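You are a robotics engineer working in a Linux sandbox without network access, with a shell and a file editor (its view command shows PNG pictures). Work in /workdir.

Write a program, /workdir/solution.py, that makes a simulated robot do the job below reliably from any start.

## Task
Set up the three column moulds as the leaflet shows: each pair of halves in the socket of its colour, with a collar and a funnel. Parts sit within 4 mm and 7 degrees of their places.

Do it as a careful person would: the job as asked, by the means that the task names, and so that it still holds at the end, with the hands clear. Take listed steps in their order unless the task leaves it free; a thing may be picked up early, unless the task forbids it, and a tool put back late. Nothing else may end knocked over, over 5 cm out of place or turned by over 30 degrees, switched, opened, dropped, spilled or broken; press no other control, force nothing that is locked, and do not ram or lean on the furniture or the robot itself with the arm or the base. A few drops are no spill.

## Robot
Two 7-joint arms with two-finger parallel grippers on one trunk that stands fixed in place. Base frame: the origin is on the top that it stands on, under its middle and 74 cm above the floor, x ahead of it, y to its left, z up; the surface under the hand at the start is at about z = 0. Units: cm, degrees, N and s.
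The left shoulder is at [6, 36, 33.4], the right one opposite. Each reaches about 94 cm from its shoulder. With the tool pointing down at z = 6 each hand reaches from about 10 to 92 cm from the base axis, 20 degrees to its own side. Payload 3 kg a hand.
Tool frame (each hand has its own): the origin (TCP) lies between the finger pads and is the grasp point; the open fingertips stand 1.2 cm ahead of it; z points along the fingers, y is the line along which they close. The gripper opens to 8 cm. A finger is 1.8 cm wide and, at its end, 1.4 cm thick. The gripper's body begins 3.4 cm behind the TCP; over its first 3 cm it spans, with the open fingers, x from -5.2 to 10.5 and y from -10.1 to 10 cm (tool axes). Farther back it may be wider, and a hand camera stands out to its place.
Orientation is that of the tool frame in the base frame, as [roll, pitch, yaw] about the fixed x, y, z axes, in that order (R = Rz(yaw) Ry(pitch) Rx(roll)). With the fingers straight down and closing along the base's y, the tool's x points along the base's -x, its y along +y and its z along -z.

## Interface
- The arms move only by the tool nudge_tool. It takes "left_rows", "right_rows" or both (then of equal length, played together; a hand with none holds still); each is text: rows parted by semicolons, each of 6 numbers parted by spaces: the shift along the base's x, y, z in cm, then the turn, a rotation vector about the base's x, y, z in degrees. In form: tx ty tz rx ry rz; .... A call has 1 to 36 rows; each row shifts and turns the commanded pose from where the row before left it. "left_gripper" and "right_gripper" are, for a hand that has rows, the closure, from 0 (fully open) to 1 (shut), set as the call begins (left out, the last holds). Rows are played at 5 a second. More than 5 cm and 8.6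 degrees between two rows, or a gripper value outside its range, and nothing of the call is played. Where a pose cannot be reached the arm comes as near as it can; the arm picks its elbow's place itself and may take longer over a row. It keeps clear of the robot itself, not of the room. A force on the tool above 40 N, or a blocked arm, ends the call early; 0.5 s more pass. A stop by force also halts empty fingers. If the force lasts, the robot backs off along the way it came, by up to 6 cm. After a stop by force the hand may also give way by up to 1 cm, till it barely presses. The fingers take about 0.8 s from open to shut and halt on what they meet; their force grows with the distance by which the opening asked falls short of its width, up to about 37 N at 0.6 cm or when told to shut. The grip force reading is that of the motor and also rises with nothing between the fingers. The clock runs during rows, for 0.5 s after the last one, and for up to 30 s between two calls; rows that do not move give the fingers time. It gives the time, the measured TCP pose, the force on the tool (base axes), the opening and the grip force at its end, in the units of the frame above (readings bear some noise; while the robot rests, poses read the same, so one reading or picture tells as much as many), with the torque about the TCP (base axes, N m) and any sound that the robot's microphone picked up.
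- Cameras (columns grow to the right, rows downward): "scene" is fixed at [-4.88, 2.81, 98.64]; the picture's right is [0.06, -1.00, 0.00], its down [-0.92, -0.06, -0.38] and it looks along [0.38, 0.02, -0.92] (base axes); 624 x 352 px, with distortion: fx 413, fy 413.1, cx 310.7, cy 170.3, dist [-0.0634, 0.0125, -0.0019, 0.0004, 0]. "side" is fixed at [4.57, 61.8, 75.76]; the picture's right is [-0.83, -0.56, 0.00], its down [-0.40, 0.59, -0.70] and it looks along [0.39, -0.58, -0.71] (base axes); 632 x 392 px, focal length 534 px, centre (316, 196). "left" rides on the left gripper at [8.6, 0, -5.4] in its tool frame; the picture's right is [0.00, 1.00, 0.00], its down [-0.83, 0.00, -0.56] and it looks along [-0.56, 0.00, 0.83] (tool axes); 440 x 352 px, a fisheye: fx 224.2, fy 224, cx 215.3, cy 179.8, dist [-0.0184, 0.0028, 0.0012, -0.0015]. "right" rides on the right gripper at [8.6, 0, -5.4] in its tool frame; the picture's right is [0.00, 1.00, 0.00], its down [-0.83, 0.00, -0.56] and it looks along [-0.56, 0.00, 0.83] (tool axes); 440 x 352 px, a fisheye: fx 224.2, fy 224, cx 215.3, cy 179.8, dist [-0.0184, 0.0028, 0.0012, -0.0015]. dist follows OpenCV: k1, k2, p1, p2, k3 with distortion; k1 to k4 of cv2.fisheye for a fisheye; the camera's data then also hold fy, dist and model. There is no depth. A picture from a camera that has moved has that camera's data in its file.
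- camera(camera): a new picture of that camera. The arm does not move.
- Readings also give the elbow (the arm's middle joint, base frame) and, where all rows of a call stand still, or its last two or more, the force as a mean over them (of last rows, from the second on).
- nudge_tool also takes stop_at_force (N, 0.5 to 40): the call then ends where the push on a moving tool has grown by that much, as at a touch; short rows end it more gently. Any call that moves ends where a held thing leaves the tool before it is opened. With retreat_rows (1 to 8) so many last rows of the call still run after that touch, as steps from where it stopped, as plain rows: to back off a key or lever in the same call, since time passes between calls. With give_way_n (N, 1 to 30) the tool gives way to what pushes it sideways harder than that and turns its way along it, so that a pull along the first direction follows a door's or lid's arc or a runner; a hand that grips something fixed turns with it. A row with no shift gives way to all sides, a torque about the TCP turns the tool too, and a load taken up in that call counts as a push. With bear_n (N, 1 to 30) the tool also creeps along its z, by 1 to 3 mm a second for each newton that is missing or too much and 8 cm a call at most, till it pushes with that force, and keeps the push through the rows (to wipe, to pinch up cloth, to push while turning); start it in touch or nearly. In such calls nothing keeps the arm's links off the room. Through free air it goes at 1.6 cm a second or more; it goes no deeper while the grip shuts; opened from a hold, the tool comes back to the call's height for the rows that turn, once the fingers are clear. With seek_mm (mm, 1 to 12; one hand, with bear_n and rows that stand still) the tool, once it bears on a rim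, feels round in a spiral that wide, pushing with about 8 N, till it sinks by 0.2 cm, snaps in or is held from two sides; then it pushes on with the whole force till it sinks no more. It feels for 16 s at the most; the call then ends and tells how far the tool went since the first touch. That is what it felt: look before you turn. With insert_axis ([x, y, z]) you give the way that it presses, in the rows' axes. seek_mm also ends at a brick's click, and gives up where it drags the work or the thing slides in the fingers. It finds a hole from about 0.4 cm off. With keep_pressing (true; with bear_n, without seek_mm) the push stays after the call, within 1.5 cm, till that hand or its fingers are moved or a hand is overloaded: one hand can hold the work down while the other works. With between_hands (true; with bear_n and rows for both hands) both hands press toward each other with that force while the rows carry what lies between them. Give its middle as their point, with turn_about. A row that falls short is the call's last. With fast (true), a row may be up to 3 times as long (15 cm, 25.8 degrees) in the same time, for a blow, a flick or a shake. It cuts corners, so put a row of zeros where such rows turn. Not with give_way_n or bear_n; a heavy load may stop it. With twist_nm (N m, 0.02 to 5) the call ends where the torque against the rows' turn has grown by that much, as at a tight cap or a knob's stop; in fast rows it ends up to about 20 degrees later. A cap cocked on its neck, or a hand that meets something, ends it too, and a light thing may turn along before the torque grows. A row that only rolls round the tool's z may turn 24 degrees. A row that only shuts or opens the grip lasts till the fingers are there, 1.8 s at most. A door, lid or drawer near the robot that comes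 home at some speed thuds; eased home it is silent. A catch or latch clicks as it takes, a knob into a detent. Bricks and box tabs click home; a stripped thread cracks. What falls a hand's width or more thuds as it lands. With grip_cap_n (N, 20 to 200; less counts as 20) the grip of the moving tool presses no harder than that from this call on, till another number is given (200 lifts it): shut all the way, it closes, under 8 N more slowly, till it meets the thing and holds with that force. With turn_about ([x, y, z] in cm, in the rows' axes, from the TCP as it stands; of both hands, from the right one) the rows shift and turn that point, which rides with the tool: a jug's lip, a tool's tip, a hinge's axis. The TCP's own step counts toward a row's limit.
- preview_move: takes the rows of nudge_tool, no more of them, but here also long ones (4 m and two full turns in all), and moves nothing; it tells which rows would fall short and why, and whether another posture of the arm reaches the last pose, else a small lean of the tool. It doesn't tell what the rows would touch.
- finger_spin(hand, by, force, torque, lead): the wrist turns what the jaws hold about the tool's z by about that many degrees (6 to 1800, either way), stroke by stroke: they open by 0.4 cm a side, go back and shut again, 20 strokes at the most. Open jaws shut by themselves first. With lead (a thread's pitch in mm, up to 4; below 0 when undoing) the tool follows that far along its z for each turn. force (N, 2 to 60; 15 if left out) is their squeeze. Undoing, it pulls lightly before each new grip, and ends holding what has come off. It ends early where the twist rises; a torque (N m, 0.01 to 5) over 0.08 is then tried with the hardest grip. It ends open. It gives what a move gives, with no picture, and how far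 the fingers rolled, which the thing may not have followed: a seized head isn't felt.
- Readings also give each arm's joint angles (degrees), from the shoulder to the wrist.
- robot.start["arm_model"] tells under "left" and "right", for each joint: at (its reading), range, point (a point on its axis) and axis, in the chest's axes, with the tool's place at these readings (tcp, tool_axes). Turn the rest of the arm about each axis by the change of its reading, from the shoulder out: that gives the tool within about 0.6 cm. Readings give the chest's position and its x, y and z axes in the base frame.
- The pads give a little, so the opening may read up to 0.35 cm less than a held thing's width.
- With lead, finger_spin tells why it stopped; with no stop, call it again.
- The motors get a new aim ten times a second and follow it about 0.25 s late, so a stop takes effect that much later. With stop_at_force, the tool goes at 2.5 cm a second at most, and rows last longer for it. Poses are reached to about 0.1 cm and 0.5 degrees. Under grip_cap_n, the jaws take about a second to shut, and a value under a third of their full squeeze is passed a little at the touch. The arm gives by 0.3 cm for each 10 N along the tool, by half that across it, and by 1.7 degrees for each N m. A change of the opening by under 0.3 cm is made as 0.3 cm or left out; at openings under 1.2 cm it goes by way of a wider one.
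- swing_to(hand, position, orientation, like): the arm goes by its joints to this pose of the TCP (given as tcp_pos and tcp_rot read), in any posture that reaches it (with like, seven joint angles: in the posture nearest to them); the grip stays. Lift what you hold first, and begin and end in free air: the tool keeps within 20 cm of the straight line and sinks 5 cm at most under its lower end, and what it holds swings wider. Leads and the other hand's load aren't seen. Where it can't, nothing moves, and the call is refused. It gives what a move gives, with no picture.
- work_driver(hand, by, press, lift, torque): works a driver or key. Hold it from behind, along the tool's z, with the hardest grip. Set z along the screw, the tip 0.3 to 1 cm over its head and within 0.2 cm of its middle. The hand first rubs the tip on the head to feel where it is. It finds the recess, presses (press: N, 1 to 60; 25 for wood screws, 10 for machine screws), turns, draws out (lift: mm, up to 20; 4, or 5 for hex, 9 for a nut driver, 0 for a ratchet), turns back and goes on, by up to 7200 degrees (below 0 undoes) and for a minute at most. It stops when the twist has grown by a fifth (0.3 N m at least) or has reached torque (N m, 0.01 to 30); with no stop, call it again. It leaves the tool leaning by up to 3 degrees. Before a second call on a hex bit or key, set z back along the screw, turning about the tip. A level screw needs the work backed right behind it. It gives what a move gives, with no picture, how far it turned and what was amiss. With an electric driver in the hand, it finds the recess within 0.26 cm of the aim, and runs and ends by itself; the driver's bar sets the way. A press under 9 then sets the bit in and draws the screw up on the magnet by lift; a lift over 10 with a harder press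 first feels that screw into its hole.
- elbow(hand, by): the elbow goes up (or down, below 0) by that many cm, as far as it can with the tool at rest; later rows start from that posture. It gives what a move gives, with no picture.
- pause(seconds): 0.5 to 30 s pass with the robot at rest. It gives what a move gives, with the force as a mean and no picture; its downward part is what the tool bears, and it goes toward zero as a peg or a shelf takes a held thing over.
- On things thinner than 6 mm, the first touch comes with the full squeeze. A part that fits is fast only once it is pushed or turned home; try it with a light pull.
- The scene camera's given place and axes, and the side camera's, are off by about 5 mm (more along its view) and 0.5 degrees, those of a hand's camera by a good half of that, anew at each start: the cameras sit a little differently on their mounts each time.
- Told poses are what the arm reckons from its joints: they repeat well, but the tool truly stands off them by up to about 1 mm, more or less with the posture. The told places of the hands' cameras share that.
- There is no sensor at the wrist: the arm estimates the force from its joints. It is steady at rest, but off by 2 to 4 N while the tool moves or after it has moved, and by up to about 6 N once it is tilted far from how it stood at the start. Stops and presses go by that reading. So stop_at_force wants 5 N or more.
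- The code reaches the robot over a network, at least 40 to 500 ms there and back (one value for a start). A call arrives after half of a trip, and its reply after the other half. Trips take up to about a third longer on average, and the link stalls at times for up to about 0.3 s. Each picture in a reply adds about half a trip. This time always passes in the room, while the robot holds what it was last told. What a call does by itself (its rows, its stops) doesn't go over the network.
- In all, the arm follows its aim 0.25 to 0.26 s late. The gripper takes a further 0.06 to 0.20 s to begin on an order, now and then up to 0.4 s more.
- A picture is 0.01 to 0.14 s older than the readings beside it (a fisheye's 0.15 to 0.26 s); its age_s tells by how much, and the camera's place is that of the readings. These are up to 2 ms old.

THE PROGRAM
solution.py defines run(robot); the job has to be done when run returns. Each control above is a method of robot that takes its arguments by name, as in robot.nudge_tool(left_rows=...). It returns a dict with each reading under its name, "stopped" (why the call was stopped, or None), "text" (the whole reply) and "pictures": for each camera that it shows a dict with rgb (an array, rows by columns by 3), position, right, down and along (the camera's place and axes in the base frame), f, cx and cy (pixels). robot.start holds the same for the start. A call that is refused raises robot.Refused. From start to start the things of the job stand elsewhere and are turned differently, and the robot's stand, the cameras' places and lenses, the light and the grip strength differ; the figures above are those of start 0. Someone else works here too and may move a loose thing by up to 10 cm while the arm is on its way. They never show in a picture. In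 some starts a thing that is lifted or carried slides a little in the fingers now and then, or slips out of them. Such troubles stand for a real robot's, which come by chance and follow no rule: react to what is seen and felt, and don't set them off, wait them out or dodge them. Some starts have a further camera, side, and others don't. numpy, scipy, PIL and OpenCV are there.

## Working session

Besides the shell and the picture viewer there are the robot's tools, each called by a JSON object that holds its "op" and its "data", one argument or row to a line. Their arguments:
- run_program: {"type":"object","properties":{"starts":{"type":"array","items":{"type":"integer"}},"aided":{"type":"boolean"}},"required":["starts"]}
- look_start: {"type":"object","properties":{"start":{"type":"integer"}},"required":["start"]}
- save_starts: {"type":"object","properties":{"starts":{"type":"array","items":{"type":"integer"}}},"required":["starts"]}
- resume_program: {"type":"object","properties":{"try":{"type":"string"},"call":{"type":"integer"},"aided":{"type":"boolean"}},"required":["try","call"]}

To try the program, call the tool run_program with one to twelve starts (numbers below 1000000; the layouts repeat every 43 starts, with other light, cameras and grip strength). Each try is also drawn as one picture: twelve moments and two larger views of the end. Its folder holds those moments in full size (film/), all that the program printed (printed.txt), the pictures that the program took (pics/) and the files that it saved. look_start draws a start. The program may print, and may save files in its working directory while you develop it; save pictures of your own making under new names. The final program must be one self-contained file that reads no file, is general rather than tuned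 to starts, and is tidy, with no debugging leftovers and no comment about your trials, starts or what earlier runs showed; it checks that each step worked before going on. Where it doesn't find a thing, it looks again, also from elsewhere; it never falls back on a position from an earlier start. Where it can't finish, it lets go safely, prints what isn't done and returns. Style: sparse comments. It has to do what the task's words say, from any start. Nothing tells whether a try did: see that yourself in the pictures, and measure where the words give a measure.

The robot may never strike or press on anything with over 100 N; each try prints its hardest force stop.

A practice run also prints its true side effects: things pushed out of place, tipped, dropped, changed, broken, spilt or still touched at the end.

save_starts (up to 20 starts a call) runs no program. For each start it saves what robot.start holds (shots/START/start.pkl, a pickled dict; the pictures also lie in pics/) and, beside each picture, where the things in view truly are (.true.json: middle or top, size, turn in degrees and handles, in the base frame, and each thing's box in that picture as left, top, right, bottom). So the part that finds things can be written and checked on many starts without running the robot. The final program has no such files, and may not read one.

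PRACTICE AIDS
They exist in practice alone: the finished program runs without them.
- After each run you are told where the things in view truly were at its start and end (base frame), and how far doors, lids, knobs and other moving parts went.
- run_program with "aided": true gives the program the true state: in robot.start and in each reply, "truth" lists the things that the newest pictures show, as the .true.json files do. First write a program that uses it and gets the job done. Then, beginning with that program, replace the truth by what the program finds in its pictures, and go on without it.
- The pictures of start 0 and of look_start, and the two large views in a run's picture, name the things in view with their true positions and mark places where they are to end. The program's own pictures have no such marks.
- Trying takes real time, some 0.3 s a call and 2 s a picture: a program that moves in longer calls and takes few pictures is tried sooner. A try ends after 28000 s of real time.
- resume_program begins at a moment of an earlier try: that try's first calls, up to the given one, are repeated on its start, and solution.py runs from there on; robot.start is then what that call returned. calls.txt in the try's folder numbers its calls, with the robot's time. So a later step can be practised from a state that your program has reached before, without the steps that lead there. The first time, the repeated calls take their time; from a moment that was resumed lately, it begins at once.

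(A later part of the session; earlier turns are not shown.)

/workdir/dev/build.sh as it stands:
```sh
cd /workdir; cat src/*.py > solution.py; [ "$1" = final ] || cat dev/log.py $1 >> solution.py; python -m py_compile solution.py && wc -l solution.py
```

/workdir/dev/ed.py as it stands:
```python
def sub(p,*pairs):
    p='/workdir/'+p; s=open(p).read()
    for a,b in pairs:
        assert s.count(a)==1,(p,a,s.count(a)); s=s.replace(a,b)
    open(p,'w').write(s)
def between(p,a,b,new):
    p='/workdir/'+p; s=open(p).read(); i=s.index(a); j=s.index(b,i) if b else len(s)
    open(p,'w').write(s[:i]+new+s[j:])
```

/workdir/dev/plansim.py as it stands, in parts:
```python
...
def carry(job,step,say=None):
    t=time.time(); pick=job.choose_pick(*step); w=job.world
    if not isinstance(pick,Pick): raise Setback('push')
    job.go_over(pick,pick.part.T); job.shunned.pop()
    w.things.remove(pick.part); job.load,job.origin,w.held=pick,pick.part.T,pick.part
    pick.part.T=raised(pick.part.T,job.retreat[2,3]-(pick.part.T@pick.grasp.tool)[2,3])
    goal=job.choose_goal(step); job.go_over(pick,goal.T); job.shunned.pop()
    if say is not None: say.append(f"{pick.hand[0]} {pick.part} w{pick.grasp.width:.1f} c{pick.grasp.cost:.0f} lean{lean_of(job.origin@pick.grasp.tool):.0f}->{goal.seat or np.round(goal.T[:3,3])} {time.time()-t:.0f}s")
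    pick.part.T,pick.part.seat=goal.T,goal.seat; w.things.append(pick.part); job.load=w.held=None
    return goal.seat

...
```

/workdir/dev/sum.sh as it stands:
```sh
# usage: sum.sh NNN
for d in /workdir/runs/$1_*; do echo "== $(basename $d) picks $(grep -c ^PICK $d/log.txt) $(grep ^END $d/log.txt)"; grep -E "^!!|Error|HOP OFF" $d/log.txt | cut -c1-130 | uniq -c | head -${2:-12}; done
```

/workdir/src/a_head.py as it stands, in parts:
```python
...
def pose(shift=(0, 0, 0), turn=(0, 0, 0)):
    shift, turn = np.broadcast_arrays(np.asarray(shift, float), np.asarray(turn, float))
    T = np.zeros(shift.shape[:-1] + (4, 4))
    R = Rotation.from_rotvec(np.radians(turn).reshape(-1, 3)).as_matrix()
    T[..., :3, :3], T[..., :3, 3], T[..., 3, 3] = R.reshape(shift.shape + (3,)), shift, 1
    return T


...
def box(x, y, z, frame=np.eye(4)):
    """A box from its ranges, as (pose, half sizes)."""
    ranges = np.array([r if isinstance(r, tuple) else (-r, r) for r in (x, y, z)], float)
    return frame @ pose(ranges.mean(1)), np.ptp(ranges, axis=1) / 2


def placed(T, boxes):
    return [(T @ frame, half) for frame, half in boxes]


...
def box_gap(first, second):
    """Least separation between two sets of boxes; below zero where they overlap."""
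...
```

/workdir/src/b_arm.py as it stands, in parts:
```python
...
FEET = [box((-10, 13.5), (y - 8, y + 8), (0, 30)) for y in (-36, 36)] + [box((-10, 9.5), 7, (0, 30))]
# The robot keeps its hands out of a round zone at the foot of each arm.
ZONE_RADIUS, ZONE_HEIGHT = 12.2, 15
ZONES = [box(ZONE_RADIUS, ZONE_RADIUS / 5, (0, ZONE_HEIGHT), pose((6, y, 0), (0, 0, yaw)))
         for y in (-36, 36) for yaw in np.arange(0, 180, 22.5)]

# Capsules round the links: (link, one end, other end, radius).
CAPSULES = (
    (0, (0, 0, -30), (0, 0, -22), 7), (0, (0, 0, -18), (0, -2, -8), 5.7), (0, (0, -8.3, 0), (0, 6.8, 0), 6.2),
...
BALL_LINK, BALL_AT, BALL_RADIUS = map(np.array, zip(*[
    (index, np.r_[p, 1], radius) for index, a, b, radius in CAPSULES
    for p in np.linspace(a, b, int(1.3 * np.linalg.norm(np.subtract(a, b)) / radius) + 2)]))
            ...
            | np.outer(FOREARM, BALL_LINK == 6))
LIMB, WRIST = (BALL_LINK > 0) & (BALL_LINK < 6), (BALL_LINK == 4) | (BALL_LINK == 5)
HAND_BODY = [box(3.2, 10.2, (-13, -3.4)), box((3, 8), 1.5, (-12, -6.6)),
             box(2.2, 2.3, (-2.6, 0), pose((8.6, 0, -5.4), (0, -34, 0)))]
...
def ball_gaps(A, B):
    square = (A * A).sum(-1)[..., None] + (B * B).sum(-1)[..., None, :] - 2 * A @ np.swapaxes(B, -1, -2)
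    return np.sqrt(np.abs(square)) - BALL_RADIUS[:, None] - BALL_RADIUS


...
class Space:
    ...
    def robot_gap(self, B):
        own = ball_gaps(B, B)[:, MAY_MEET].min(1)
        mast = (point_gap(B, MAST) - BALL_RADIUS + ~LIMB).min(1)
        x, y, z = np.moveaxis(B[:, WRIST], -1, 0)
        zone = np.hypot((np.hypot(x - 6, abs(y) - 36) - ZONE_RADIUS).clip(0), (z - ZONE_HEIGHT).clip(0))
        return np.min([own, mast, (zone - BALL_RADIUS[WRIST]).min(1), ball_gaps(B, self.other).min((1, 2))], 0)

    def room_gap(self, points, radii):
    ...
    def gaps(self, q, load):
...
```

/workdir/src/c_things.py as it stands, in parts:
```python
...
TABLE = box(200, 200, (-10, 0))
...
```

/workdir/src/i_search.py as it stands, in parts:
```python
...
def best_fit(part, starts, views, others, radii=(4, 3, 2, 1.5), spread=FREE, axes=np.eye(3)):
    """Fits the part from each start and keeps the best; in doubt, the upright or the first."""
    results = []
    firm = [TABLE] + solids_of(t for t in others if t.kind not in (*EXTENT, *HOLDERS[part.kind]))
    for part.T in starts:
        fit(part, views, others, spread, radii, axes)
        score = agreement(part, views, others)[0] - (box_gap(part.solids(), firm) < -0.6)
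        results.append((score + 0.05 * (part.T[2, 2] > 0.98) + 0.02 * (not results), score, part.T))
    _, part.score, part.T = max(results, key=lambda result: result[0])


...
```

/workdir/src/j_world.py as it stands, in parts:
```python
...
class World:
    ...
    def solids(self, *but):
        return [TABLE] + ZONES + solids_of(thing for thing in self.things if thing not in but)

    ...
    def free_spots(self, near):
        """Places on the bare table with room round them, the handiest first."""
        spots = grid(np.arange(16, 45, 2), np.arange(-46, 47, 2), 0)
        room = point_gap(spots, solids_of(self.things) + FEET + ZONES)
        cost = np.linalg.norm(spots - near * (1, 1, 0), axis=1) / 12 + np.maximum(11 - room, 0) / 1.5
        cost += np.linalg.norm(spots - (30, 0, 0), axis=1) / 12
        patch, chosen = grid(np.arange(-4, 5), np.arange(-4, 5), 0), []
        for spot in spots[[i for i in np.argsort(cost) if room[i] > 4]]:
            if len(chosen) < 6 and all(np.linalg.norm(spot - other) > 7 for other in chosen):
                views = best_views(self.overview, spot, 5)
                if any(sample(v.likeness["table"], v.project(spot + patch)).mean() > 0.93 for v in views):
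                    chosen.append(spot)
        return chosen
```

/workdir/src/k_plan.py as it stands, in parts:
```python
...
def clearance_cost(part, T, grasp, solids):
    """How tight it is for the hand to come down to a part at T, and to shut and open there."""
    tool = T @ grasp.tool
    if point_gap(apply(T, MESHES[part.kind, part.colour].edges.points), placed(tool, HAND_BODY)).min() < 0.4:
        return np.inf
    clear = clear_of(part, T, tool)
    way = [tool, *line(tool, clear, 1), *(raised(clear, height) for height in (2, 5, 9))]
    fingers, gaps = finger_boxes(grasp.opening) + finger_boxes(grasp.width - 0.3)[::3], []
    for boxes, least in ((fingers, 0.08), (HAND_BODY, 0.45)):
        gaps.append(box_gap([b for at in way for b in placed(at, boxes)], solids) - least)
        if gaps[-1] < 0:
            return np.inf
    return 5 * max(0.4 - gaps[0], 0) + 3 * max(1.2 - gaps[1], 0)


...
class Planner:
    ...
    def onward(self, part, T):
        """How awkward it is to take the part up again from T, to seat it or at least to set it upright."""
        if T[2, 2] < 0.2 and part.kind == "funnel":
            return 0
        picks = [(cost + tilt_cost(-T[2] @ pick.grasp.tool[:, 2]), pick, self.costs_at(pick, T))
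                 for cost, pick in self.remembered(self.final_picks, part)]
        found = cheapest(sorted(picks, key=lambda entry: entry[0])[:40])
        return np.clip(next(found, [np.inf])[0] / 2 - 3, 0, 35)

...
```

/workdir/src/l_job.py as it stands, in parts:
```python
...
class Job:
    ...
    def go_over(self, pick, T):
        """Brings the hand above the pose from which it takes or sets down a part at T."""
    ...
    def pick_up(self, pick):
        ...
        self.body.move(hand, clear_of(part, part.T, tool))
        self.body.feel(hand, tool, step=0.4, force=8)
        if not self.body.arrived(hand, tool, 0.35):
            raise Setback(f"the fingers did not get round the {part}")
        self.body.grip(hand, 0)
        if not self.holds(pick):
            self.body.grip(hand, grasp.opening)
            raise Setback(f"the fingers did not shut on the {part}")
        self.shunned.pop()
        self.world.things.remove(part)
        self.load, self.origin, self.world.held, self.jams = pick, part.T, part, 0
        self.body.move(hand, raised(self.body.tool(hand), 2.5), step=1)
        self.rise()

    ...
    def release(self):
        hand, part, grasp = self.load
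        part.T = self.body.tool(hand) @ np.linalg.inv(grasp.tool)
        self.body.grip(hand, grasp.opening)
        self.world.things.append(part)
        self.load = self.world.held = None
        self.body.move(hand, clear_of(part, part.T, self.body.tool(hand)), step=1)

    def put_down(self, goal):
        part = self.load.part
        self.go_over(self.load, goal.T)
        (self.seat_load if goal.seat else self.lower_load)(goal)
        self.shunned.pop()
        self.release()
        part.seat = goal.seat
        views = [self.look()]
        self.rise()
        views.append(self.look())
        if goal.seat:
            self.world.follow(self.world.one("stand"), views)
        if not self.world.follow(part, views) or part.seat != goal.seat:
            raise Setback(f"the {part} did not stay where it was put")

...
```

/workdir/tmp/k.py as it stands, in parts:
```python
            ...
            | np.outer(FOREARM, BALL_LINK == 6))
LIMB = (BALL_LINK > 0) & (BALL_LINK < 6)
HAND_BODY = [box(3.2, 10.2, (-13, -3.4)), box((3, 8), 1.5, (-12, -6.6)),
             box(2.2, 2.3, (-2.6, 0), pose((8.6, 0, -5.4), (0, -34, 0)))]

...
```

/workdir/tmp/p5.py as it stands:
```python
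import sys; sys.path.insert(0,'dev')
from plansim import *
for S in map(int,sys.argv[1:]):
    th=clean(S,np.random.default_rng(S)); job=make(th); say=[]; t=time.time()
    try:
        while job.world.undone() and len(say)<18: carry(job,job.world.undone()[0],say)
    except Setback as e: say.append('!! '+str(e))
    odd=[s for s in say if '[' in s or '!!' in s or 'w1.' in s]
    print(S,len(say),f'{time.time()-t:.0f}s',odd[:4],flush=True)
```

```bash
cd /workdir; python - <<'E'
import sys; sys.path.insert(0,'dev')
from ed import *
between('src/b_arm.py',"# The robot keeps its hands out","\n# Capsules round","""# The robot stays out of a round zone at the foot of each arm; its fingers may come a little closer than its palm.
PALM_ZONE = 12.2, 13.9
FINGER_ZONES = [box(10.3, 2.1, (0, 15), pose((6, y, 0), (0, 0, yaw))) for y in (-36, 36) for yaw in np.r_[0:180:22.5]]
""")
sub('src/b_arm.py',
("""LIMB, WRIST = (BALL_LINK > 0) & (BALL_LINK < 6), (BALL_LINK == 4) | (BALL_LINK == 5)
""","""LIMB = (BALL_LINK > 0) & (BALL_LINK < 6)
WRIST = (BALL_LINK >= 4) & (LIMB | (np.hypot(*BALL_AT.T[:2]) < 2.5) & (BALL_AT[:, 2] < -3))
"""),
("""        zone = np.hypot((np.hypot(x - 6, abs(y) - 36) - ZONE_RADIUS).clip(0), (z - ZONE_HEIGHT).clip(0))
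        return np.min([own, mast, (zone - BALL_RADIUS[WRIST]).min(1), ball_gaps(B, self.other).min((1, 2))], 0)
""","""        zone = np.hypot((np.hypot(x - 6, abs(y) - 36) - PALM_ZONE[0]).clip(0), (z - PALM_ZONE[1]).clip(0))
        return np.min([own, mast, (zone - BALL_RADIUS[WRIST]).min(1) + 0.8, ball_gaps(B, self.other).min((1, 2))], 0)
"""))
sub('src/j_world.py',("[TABLE] + ZONES + solids_of","[TABLE] + solids_of"),("+ FEET + ZONES)","+ FEET + FINGER_ZONES)"))
sub('src/k_plan.py',("""    for boxes, least in ((fingers, 0.08), (HAND_BODY, 0.45)):
        gaps.append(box_gap([b for at in way for b in placed(at, boxes)], solids) - least)""",
"""    for boxes, least, obstacles in ((fingers, 0.08, solids + FINGER_ZONES), (HAND_BODY, 0.45, solids)):
        gaps.append(box_gap([b for at in way for b in placed(at, boxes)], obstacles) - least)"""))
E
export OMP_NUM_THREADS=1; (python tmp/p5.py 10 4 15 22 20 > tmp/p5a.txt 2>&1 &  python tmp/p5.py 35 12 26 32 6 41 23 > tmp/p5b.txt 2>&1; wait); sort -n tmp/p5a.txt tmp/p5b.txt | cut -c1-250
```

```text
4 12 9s []
6 13 25s ['l collar w0.5 c5 lean0->[ 34. -36.   1.] 4s']
10 12 17s []
12 13 17s ['l funnel w4.7 c12 lean20->[ 34. -44.   2.] 9s']
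15 18 239s ['r purple half w1.6 c7 lean10->purple 3s', 'l funnel w4.9 c12 lean20->[ 28. -32.   2.] 85s', 'l funnel w4.7 c8 lean2->[ 28. -32.   2.] 25s', 'l funnel w4.7 c8 lean2->[ 28. -32.   2.] 23s']
20 12 14s []
22 13 41s ['r green half w4.0 c2 lean0->[20.  2.  6.] 10s', 'r yellow half w1.6 c7 lean10->yellow 2s', 'r purple half w1.6 c7 lean10->purple 2s']
23 12 12s []
26 12 8s []
32 12 14s []
35 13 28s ['l collar w4.9 c12 lean20->[ 44. -30.   1.] 11s']
41 12 16s ['r green half w1.6 c7 lean10->green 4s', 'r purple half w1.8 c6 lean10->purple 2s']
```

```bash
cd /workdir; python - <<'E'
import sys; sys.path.insert(0,'dev')
from ed import *
sub('src/k_plan.py',("""        if T[2, 2] < 0.2 and part.kind == "funnel":
            return 0
""",""))
sub('src/l_job.py',("""        self.shunned.pop()
        self.release()
""","""        if goal.seat:
            self.shunned.pop()
        self.release()
"""))
sub('dev/plansim.py',("job.go_over(pick,goal.T); job.shunned.pop()","job.go_over(pick,goal.T); goal.seat and job.shunned.pop()"))
E
cat tmp/p8.py; ls tmp/*.py
export OMP_NUM_THREADS=1; (python tmp/p5.py 15 > tmp/p5a.txt 2>&1 &  python tmp/p5.py 12 5 19 > tmp/p5b.txt 2>&1; wait); sort -n tmp/p5a.txt tmp/p5b.txt | cut -c1-250
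```

```text
import sys; sys.path.insert(0,'dev')
from plansim import *
n=int(sys.argv[1])
for S in map(int,sys.argv[2:]):
    th=clean(S,np.random.default_rng(S)); job=make(th); say=[]
    try:
        while job.world.undone() and len(say)<n: carry(job,job.world.undone()[0],say)
    except Setback as e: say.append('!! '+str(e))
    print(S,len(say),' | '.join(s.replace(' half','') for s in say),flush=True)
tmp/c1.py
tmp/c2.py
tmp/c3.py
tmp/col.py
tmp/col2.py
tmp/col3.py
tmp/d1.py
tmp/d_plan_old.py
tmp/j1.py
tmp/k.py
tmp/k2.py
tmp/k3.py
tmp/k4.py
tmp/lim.py
tmp/lim0.py
tmp/lim2.py
tmp/lim3.py
tmp/lim4.py
tmp/m1.py
tmp/mem.py
tmp/p1.py
tmp/p10.py
tmp/p2.py
tmp/p3.py
tmp/p4.py
tmp/p5.py
tmp/p6.py
tmp/p7.py
tmp/p8.py
tmp/p9.py
tmp/pr.py
tmp/prof.py
tmp/t1.py
tmp/t2.py
tmp/t3.py
tmp/t4.py
tmp/t5.py
tmp/t6.py
tmp/t7.py
tmp/t8.py
tmp/z1.py
tmp/z2.py
5 14 91s ['l collar w0.5 c5 lean0->[ 36. -12.   1.] 4s', 'l funnel w4.5 c12 lean20->[ 34. -12.   2.] 83s']
12 13 18s ['l funnel w4.7 c12 lean20->[ 34. -44.   2.] 10s']
15 13 153s ['r purple half w1.6 c7 lean10->purple 3s', 'l funnel w4.9 c10 lean0->[ 36. -32.   2.] 136s']
19 13 74s ['l funnel w4.8 c12 lean20->[ 36. -42.   2.] 67s']
```

```bash
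cd /workdir; sh dev/build.sh
```

```text
1922 solution.py
```

{"op": "run_program", "data": {
  "starts": [92,96,98,101,104,121],
  "aided": true
}}

```text
start 92: the program ran to its end; ended at 1180 s after 615 calls; force stops 0; side effects: none; picture: runs/020_start92/film.png
truly, at the start (base frame, cm): column stand middle [20.5, 6.1, 1.7], turned 3.0 degrees; green column half middle [21.9, 36.1, 6.3], turned -90.0 degrees; green column half middle [27.5, 28.9, 6.3], turned -90.0 degrees; column collar middle [22.3, -13.2, 2.4], turned -88.0 degrees; pouring funnel middle [22.6, -20.6, 2.6], turned 92.0 degrees; yellow column half middle [21.9, 28.9, 6.3], turned 90.0 degrees; yellow column half middle [33.1, 36.1, 6.3], turned -90.0 degrees; column collar middle [28.9, -13.0, 2.4], turned -88.0 degrees; pouring funnel middle [29.2, -20.4, 2.6], turned 92.0 degrees; purple column half middle [27.5, 36.1, 6.3], turned 90.0 degrees; purple column half middle [33.1, 28.9, 6.3], turned 90.0 degrees; column collar middle [35.5, -12.8, 2.4], turned -88.0 degrees; pouring funnel middle [35.8, -20.2, 2.6], turned 92.0 degrees; column mould leaflet middle [51.8, -0.6, 13.3], turned -93.0 degrees; ball of twine middle [63.0, 54.0, 3.5], turned 120.0 degrees; pen pot middle [62.5, 65.0, 4.9], turned 90.0 degrees
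truly, at the end (base frame, cm): column stand middle [20.5, 6.0, 1.7], turned 3.0 degrees; green column half middle [12.0, 6.6, 6.7], turned 3.0 degrees; green column half middle [12.1, 4.8, 6.7], turned -177.0 degrees; column collar middle [20.5, 6.0, 11.2], turned 2.0 degrees; pouring funnel middle [29.0, 6.4, 13.2], turned 98.0 degrees; yellow column half middle [20.5, 7.0, 6.7], turned 2.0 degrees; yellow column half middle [20.6, 5.1, 6.7], turned -178.0 degrees; column collar middle [12.0, 5.7, 11.2], turned -177.0 degrees; pouring funnel middle [12.0, 5.6, 13.2], turned 13.0 degrees; purple column half middle [29.0, 7.4, 6.7], turned 3.0 degrees; purple column half middle [29.1, 5.6, 6.7], turned -177.0 degrees; column collar middle [29.0, 6.6, 11.2], turned -177.0 degrees; pouring funnel middle [20.5, 6.0, 13.2], turned 93.0 degrees; pink face cloth middle [31.0, 59.4, 1.8], its own corners [[28.5, 61.0, 0.3], [18.4, 58.6, 0.5], [22.4, 56.9, 2.3], [38.0, 51.6, 0.3]], 36% lying open
All three moulds are set up.

start 96: the program ran to its end; ended at 890 s after 499 calls; force stops 0; side effects: none; picture: runs/020_start96/film.png
truly, at the start (base frame, cm): column stand middle [23.2, -0.9, 1.7], turned 44.0 degrees; green column half middle [16.9, 31.1, 6.3], turned -90.0 degrees; green column half middle [22.5, 23.9, 6.3], turned -90.0 degrees; column collar middle [16.9, -19.9, 2.4], turned -90.0 degrees; pouring funnel middle [16.9, -27.3, 2.6], turned 90.0 degrees; yellow column half middle [16.9, 23.9, 6.3], turned 90.0 degrees; yellow column half middle [28.1, 31.1, 6.3], turned -90.0 degrees; column collar middle [23.5, -19.9, 2.4], turned -90.0 degrees; pouring funnel middle [23.5, -27.3, 2.6], turned 90.0 degrees; purple column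 half middle [22.5, 31.1, 6.3], turned 90.0 degrees; purple column half middle [28.1, 23.9, 6.3], turned 90.0 degrees; column collar middle [30.1, -19.9, 2.4], turned -90.0 degrees; pouring funnel middle [30.1, -27.3, 2.6], turned 90.0 degrees; masking tape middle [56.5, -44.0, 1.3], turned 90.0 degrees; column mould leaflet middle [47.2, 3.8, 13.3], turned -90.0 degrees; ball of twine middle [58.0, 49.0, 3.5], turned 120.0 degrees
truly, at the end (base frame, cm): column stand middle [23.2, -0.9, 1.7], turned 44.0 degrees; green column half middle [17.8, -7.5, 6.7], turned -136.0 degrees; green column half middle [16.5, -6.2, 6.7], turned 44.0 degrees; column collar middle [29.3, 5.0, 11.2], turned -137.0 degrees; pouring funnel middle [29.2, 5.0, 13.2], turned 95.0 degrees; yellow column half middle [22.5, -0.2, 6.7], turned 44.0 degrees; yellow column half middle [23.8, -1.5, 6.7], turned -136.0 degrees; column collar middle [17.2, -6.9, 11.2], turned -136.0 degrees; pouring funnel middle [23.2, -0.9, 13.2], turned 104.0 degrees; purple column half middle [28.6, 5.7, 6.7], turned 44.0 degrees; purple column half middle [29.9, 4.4, 6.7], turned -137.0 degrees; column collar middle [23.2, -0.9, 11.2], turned -136.0 degrees; pouring funnel middle [17.1, -6.8, 13.2], turned 74.0 degrees
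All three moulds are set up.

start 98: the program ran to its end; ended at 849 s after 592 calls; force stops 0; side effects: none; picture: runs/020_start98/film.png
truly, at the start (base frame, cm): column stand middle [27.9, -1.8, 1.7], turned -5.0 degrees; green column half middle [21.9, 31.1, 6.3], turned -90.0 degrees; green column half middle [27.5, 23.9, 6.3], turned -90.0 degrees; column collar middle [21.6, -20.2, 2.4], turned -98.0 degrees; pouring funnel middle [18.8, -35.0, 1.8], turned -179.0 degrees; yellow column half middle [21.9, 23.9, 6.3], turned 90.0 degrees; yellow column half middle [21.9, 18.9, 5.5], turned 5.0 degrees; column collar middle [28.2, -21.0, 2.4], turned -98.0 degrees; pouring funnel middle [27.2, -28.4, 2.6], turned 82.0 degrees; purple column half middle [27.5, 31.1, 6.3], turned 90.0 degrees; purple column half middle [33.1, 23.9, 6.3], turned 90.0 degrees; column collar middle [38.8, -19.7, 1.8], turned -79.0 degrees; pouring funnel middle [33.7, -29.3, 2.6], turned 82.0 degrees; masking tape middle [61.5, -44.0, 1.3], turned 90.0 degrees; column mould leaflet middle [53.7, 3.3, 13.3], turned -89.0 degrees; ball of twine middle [63.0, 49.0, 3.5], turned 120.0 degrees
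truly, at the end (base frame, cm): column stand middle [27.9, -1.8, 1.7], turned -5.0 degrees; green column half middle [19.6, -0.1, 6.7], turned -5.0 degrees; green column half middle [19.4, -1.9, 6.7], turned 175.0 degrees; column collar middle [27.9, -1.8, 11.2], turned -5.0 degrees; pouring funnel middle [18.8, -35.0, 1.8], turned -179.0 degrees; yellow column half middle [28.0, -0.8, 6.7], turned -5.0 degrees; yellow column half middle [27.8, -2.7, 6.7], turned 175.0 degrees; column collar middle [19.5, -1.0, 11.2], turned 174.0 degrees; pouring funnel middle [27.9, -1.9, 13.2], turned 86.0 degrees; purple column half middle [36.5, -1.6, 6.7], turned -5.0 degrees; purple column half middle [36.3, -3.4, 6.7], turned 175.0 degrees; column collar middle [36.5, -2.5, 11.2], turned 174.0 degrees; pouring funnel middle [19.5, -1.0, 13.2], turned 71.0 degrees
Setback: the right hand did not get there: stopped in row 5 (right hand): the held thing left the tool; the co
Setback: there is no way to take a funnel for the purple column
Setback: there is no way to take a funnel for the purple column
Setback: there is no way to take a funnel for the purple column
Setback: there is no way to take a funnel for the purple column
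Setback: there is no way to take a funnel for the purple column

start 101: the program ran to its end; ended at 1066 s after 577 calls; force stops 0; side effects: none; picture: runs/020_start101/film.png
truly, at the start (base frame, cm): column stand middle [29.2, 11.9, 1.7], turned -70.0 degrees; green column half middle [21.9, 41.1, 6.3], turned -90.0 degrees; green column half middle [27.5, 33.9, 6.3], turned -90.0 degrees; column collar middle [17.5, -11.8, 1.9], turned -90.0 degrees; pouring funnel middle [20.8, -25.1, 1.8], turned -31.0 degrees; yellow column half middle [21.9, 33.9, 6.3], turned 90.0 degrees; yellow column half middle [33.1, 41.1, 6.3], turned -90.0 degrees; column collar middle [28.5, -9.9, 2.4], turned -90.0 degrees; pouring funnel middle [28.5, -17.3, 2.6], turned 90.0 degrees; purple column half middle [27.5, 41.1, 6.3], turned 90.0 degrees; purple column half middle [33.1, 33.9, 6.3], turned 90.0 degrees; column collar middle [34.8, -8.2, 2.4], turned 94.0 degrees; pouring funnel middle [35.1, -17.3, 2.6], turned 90.0 degrees; column mould leaflet middle [53.5, 6.3, 13.3], turned -85.0 degrees; shell holder middle [27.5, 37.5, 1.4], turned -90.0 degrees; pink face cloth middle [31.0, 64.4, 1.8], its own corners [[28.5, 66.0, 0.3], [18.4, 63.6, 0.5], [22.4, 61.9, 2.3], [38.0, 56.6, 0.3]], 36% lying open
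truly, at the end (base frame, cm): column stand middle [29.2, 11.9, 1.7], turned -70.0 degrees; green column half middle [25.5, 19.5, 6.7], turned 110.0 degrees; green column half middle [27.2, 20.2, 6.7], turned -70.0 degrees; column collar middle [32.1, 4.0, 11.2], turned -71.0 degrees; pouring funnel middle [32.1, 3.9, 13.2], turned 72.0 degrees; yellow column half middle [28.4, 11.6, 6.7], turned 110.0 degrees; yellow column half middle [30.1, 12.2, 6.7], turned -70.0 degrees; column collar middle [29.2, 11.9, 11.2], turned -70.0 degrees; pouring funnel middle [29.3, 11.9, 13.2], turned 72.0 degrees; purple column half middle [31.2, 3.6, 6.7], turned 110.0 degrees; purple column half middle [32.9, 4.2, 6.7], turned -70.0 degrees; column collar middle [26.4, 19.8, 11.2], turned 110.0 degrees; pouring funnel middle [26.3, 19.8, 13.2], turned 85.0 degrees; pink face cloth middle [31.0, 64.4, 1.8], its own corners [[28.5, 66.0, 0.3], [18.4, 63.6, 0.5], [22.4, 61.9, 2.3], [38.0, 56.6, 0.3]], 36% lying open
All three moulds are set up.

start 104: the program ran to its end; ended at 920 s after 545 calls; force stops 0; side effects: none; picture: runs/020_start104/film.png
truly, at the start (base frame, cm): column stand middle [22.7, 14.8, 1.7], turned 14.0 degrees; green column half middle [21.9, 41.1, 6.3], turned -90.0 degrees; green column half middle [27.5, 33.9, 6.3], turned -90.0 degrees; column collar middle [19.9, -7.9, 2.4], turned 34.0 degrees; pouring funnel middle [22.3, -16.7, 2.6], turned 90.0 degrees; yellow column half middle [21.9, 33.9, 6.3], turned 90.0 degrees; yellow column half middle [33.1, 41.1, 6.3], turned -90.0 degrees; column collar middle [28.8, -9.3, 2.4], turned -90.0 degrees; pouring funnel middle [28.9, -16.7, 2.6], turned 90.0 degrees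; purple column half middle [27.5, 41.1, 6.3], turned 90.0 degrees; purple column half middle [33.1, 33.9, 6.3], turned 90.0 degrees; column collar middle [35.4, -9.2, 2.4], turned -90.0 degrees; pouring funnel middle [35.5, -16.6, 2.6], turned 90.0 degrees; column mould leaflet middle [53.1, 9.0, 13.3], turned -96.0 degrees; pink face cloth middle [31.0, 64.4, 1.8], its own corners [[28.5, 66.0, 0.3], [18.4, 63.6, 0.5], [22.4, 61.9, 2.3], [38.0, 56.6, 0.3]], 36% lying open; ball of twine middle [63.0, 59.0, 3.5], turned 120.0 degrees
truly, at the end (base frame, cm): column stand middle [22.7, 14.8, 1.7], turned 14.0 degrees; green column half middle [14.8, 11.7, 6.7], turned -165.0 degrees; green column half middle [14.3, 13.5, 6.7], turned 15.0 degrees; column collar middle [22.8, 14.8, 11.2], turned 15.0 degrees; pouring funnel middle [31.1, 16.9, 13.2], turned 106.0 degrees; yellow column half middle [22.5, 15.6, 6.7], turned 14.0 degrees; yellow column half middle [23.0, 13.9, 6.7], turned -166.0 degrees; column collar middle [14.5, 12.6, 11.2], turned -165.0 degrees; pouring funnel middle [22.8, 14.7, 13.2], turned 163.0 degrees; purple column half middle [30.7, 17.8, 6.7], turned 14.0 degrees; purple column half middle [31.2, 16.1, 6.7], turned -165.0 degrees; column collar middle [31.0, 17.0, 11.2], turned 14.0 degrees; pouring funnel middle [14.5, 12.6, 13.2], turned 107.0 degrees; pink face cloth middle [31.0, 64.4, 1.8], its own corners [[28.5, 66.0, 0.3], [18.4, 63.6, 0.5], [22.4, 61.9, 2.3], [38.0, 56.6, 0.3]], 36% lying open
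All three moulds are set up.

start 121: the program ran to its end; ended at 1088 s after 679 calls; force stops 0; side effects: none; picture: runs/020_start121/film.png
truly, at the start (base frame, cm): column stand middle [25.6, 1.9, 1.7], turned 112.0 degrees; green column half middle [16.9, 31.1, 6.3], turned -90.0 degrees; green column half middle [22.5, 23.9, 6.3], turned -90.0 degrees; column collar middle [16.9, -19.9, 2.4], turned -90.0 degrees; pouring funnel middle [16.9, -27.3, 2.6], turned 90.0 degrees; yellow column half middle [16.9, 23.9, 6.3], turned 90.0 degrees; yellow column half middle [28.1, 31.1, 6.3], turned -90.0 degrees; column collar middle [23.5, -19.9, 2.4], turned -90.0 degrees; pouring funnel middle [23.5, -27.3, 2.6], turned 90.0 degrees; purple column half middle [22.5, 31.1, 6.3], turned 90.0 degrees; purple column half middle [28.1, 23.9, 6.3], turned 90.0 degrees; column collar middle [33.6, -16.8, 1.9], turned -162.0 degrees; pouring funnel middle [30.1, -27.3, 2.6], turned 90.0 degrees; masking tape middle [56.5, -44.0, 1.3], turned 90.0 degrees; ball of twine middle [58.0, 49.0, 3.5], turned 120.0 degrees; pen pot middle [57.5, 60.0, 4.9], turned 90.0 degrees
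truly, at the end (base frame, cm): column stand middle [25.6, 1.9, 1.7], turned 112.0 degrees; green column half middle [29.6, -5.6, 6.7], turned -69.0 degrees; green column half middle [27.9, -6.3, 6.7], turned 111.0 degrees; column collar middle [25.6, 1.9, 11.2], turned -68.0 degrees; pouring funnel middle [42.0, -28.2, 2.3], turned -90.0 degrees; yellow column half middle [24.7, 1.5, 6.7], turned 112.0 degrees; yellow column half middle [26.4, 2.2, 6.7], turned -68.0 degrees; column collar middle [28.7, -6.0, 11.2], turned -69.0 degrees; pouring funnel middle [35.9, -42.1, 2.3], turned 158.0 degrees; purple column half middle [21.6, 9.5, 6.7], turned 112.0 degrees; purple column half middle [23.3, 10.1, 6.7], turned -68.0 degrees; column collar middle [33.6, -16.8, 1.9], turned -162.0 degrees; pouring funnel middle [44.1, -38.0, 2.3], turned 78.0 degrees
Not done: the purple column's collar
Not done: the green column's funnel
Not done: the yellow column's funnel
Not done: the purple column's funnel
```

```bash
cd /workdir; grep -E "^PICK|^GOAL|^!!|MOVE FAILED|^state" runs/020_start121/log.txt | cut -c1-200 | awk '/PICK .*collar.., .purple/{f=1} f' | head -50; grep -E "^PICK|^GOAL|^!!|MOVE FAILED|^state" runs/020_start98/log.txt | tail -42 | head -14 | cut -c1-200; sh dev/sum.sh 020
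```

```text
GOAL green [19.48 -1.12 13.19] tilt 0.0 lean 0.0 0.0s
state 22
PICK ('funnel', 'yellow') left funnel [ 27.21 -28.32   2.59] yaw -5.0 tilt 0.0 s0.63  w 4.65 at [0.  0.  1.7] lean 0.0 0.0 0.2s
state 23
GOAL yellow [27.94 -1.89 13.2 ] tilt 0.0 lean 0.0 0.0s
state 24
!! Setback: there is no way to take a funnel for the purple column
state 25
state 26
!! Setback: there is no way to take a funnel for the purple column
state 27
state 28
!! Setback: there is no way to take a funnel for the purple column
state 29
== 020_start101 picks 13 END real 1587
      1   HOP OFF [ 70.7   2.7  -7.8 129.4  -0.9  47.8 -56.7] [ 83.11   2.71 -20.23 129.53  -0.4   47.75 -56.85]
      1   HOP OFF [ 70.1  -0.6  -5.8 134.   -0.1  46.6   4.6] [106.11  -0.88 -41.66 134.06  -0.8   46.6    5.  ]
      1 !! All three moulds are set up.
== 020_start104 picks 13 END real 1264
      1 !! All three moulds are set up.
== 020_start121 picks 21 END real 1506
      1   HOP OFF [ 26.5  -1.6  19.7 119.7 -50.2  32.3 -79.2] [ 13.73  -1.71  32.36 119.68 -49.48  32.22 -79.58]
      1   HOP OFF [  51.9   -2.7   17.   132.     9.2   58.  -137.8] [  69.33   -2.4    -0.34  131.91    8.17   57.84 -137.28]
      1 !! Not done: the purple column's collar
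      1 !! Not done: the green column's funnel
      1 !! Not done: the yellow column's funnel
      1 !! Not done: the purple column's funnel
== 020_start92 picks 16 END real 1509
      1   HOP OFF [  24.1   -1.2   46.7  147.6   -0.6   34.  -111.5] [  40.08   -0.83   30.65  147.52   -1.63   34.07 -110.85]
      1   HOP OFF [ 47.5  -1.8  14.6 135.9   0.4  46.4 -30.8] [ 63.14  -1.71  -1.01 135.76  -0.    46.63 -30.62]
      1 !! All three moulds are set up.
== 020_start96 picks 12 END real 1179
      1 !! All three moulds are set up.
== 020_start98 picks 12 END real 1103
      1 !! Setback: the right hand did not get there: stopped in row 5 (right hand): the held thing left the tool; the commanded pose is n
     12 !! Setback: there is no way to take a funnel for the purple column
      1 !! Not done: the purple column's funnel
```

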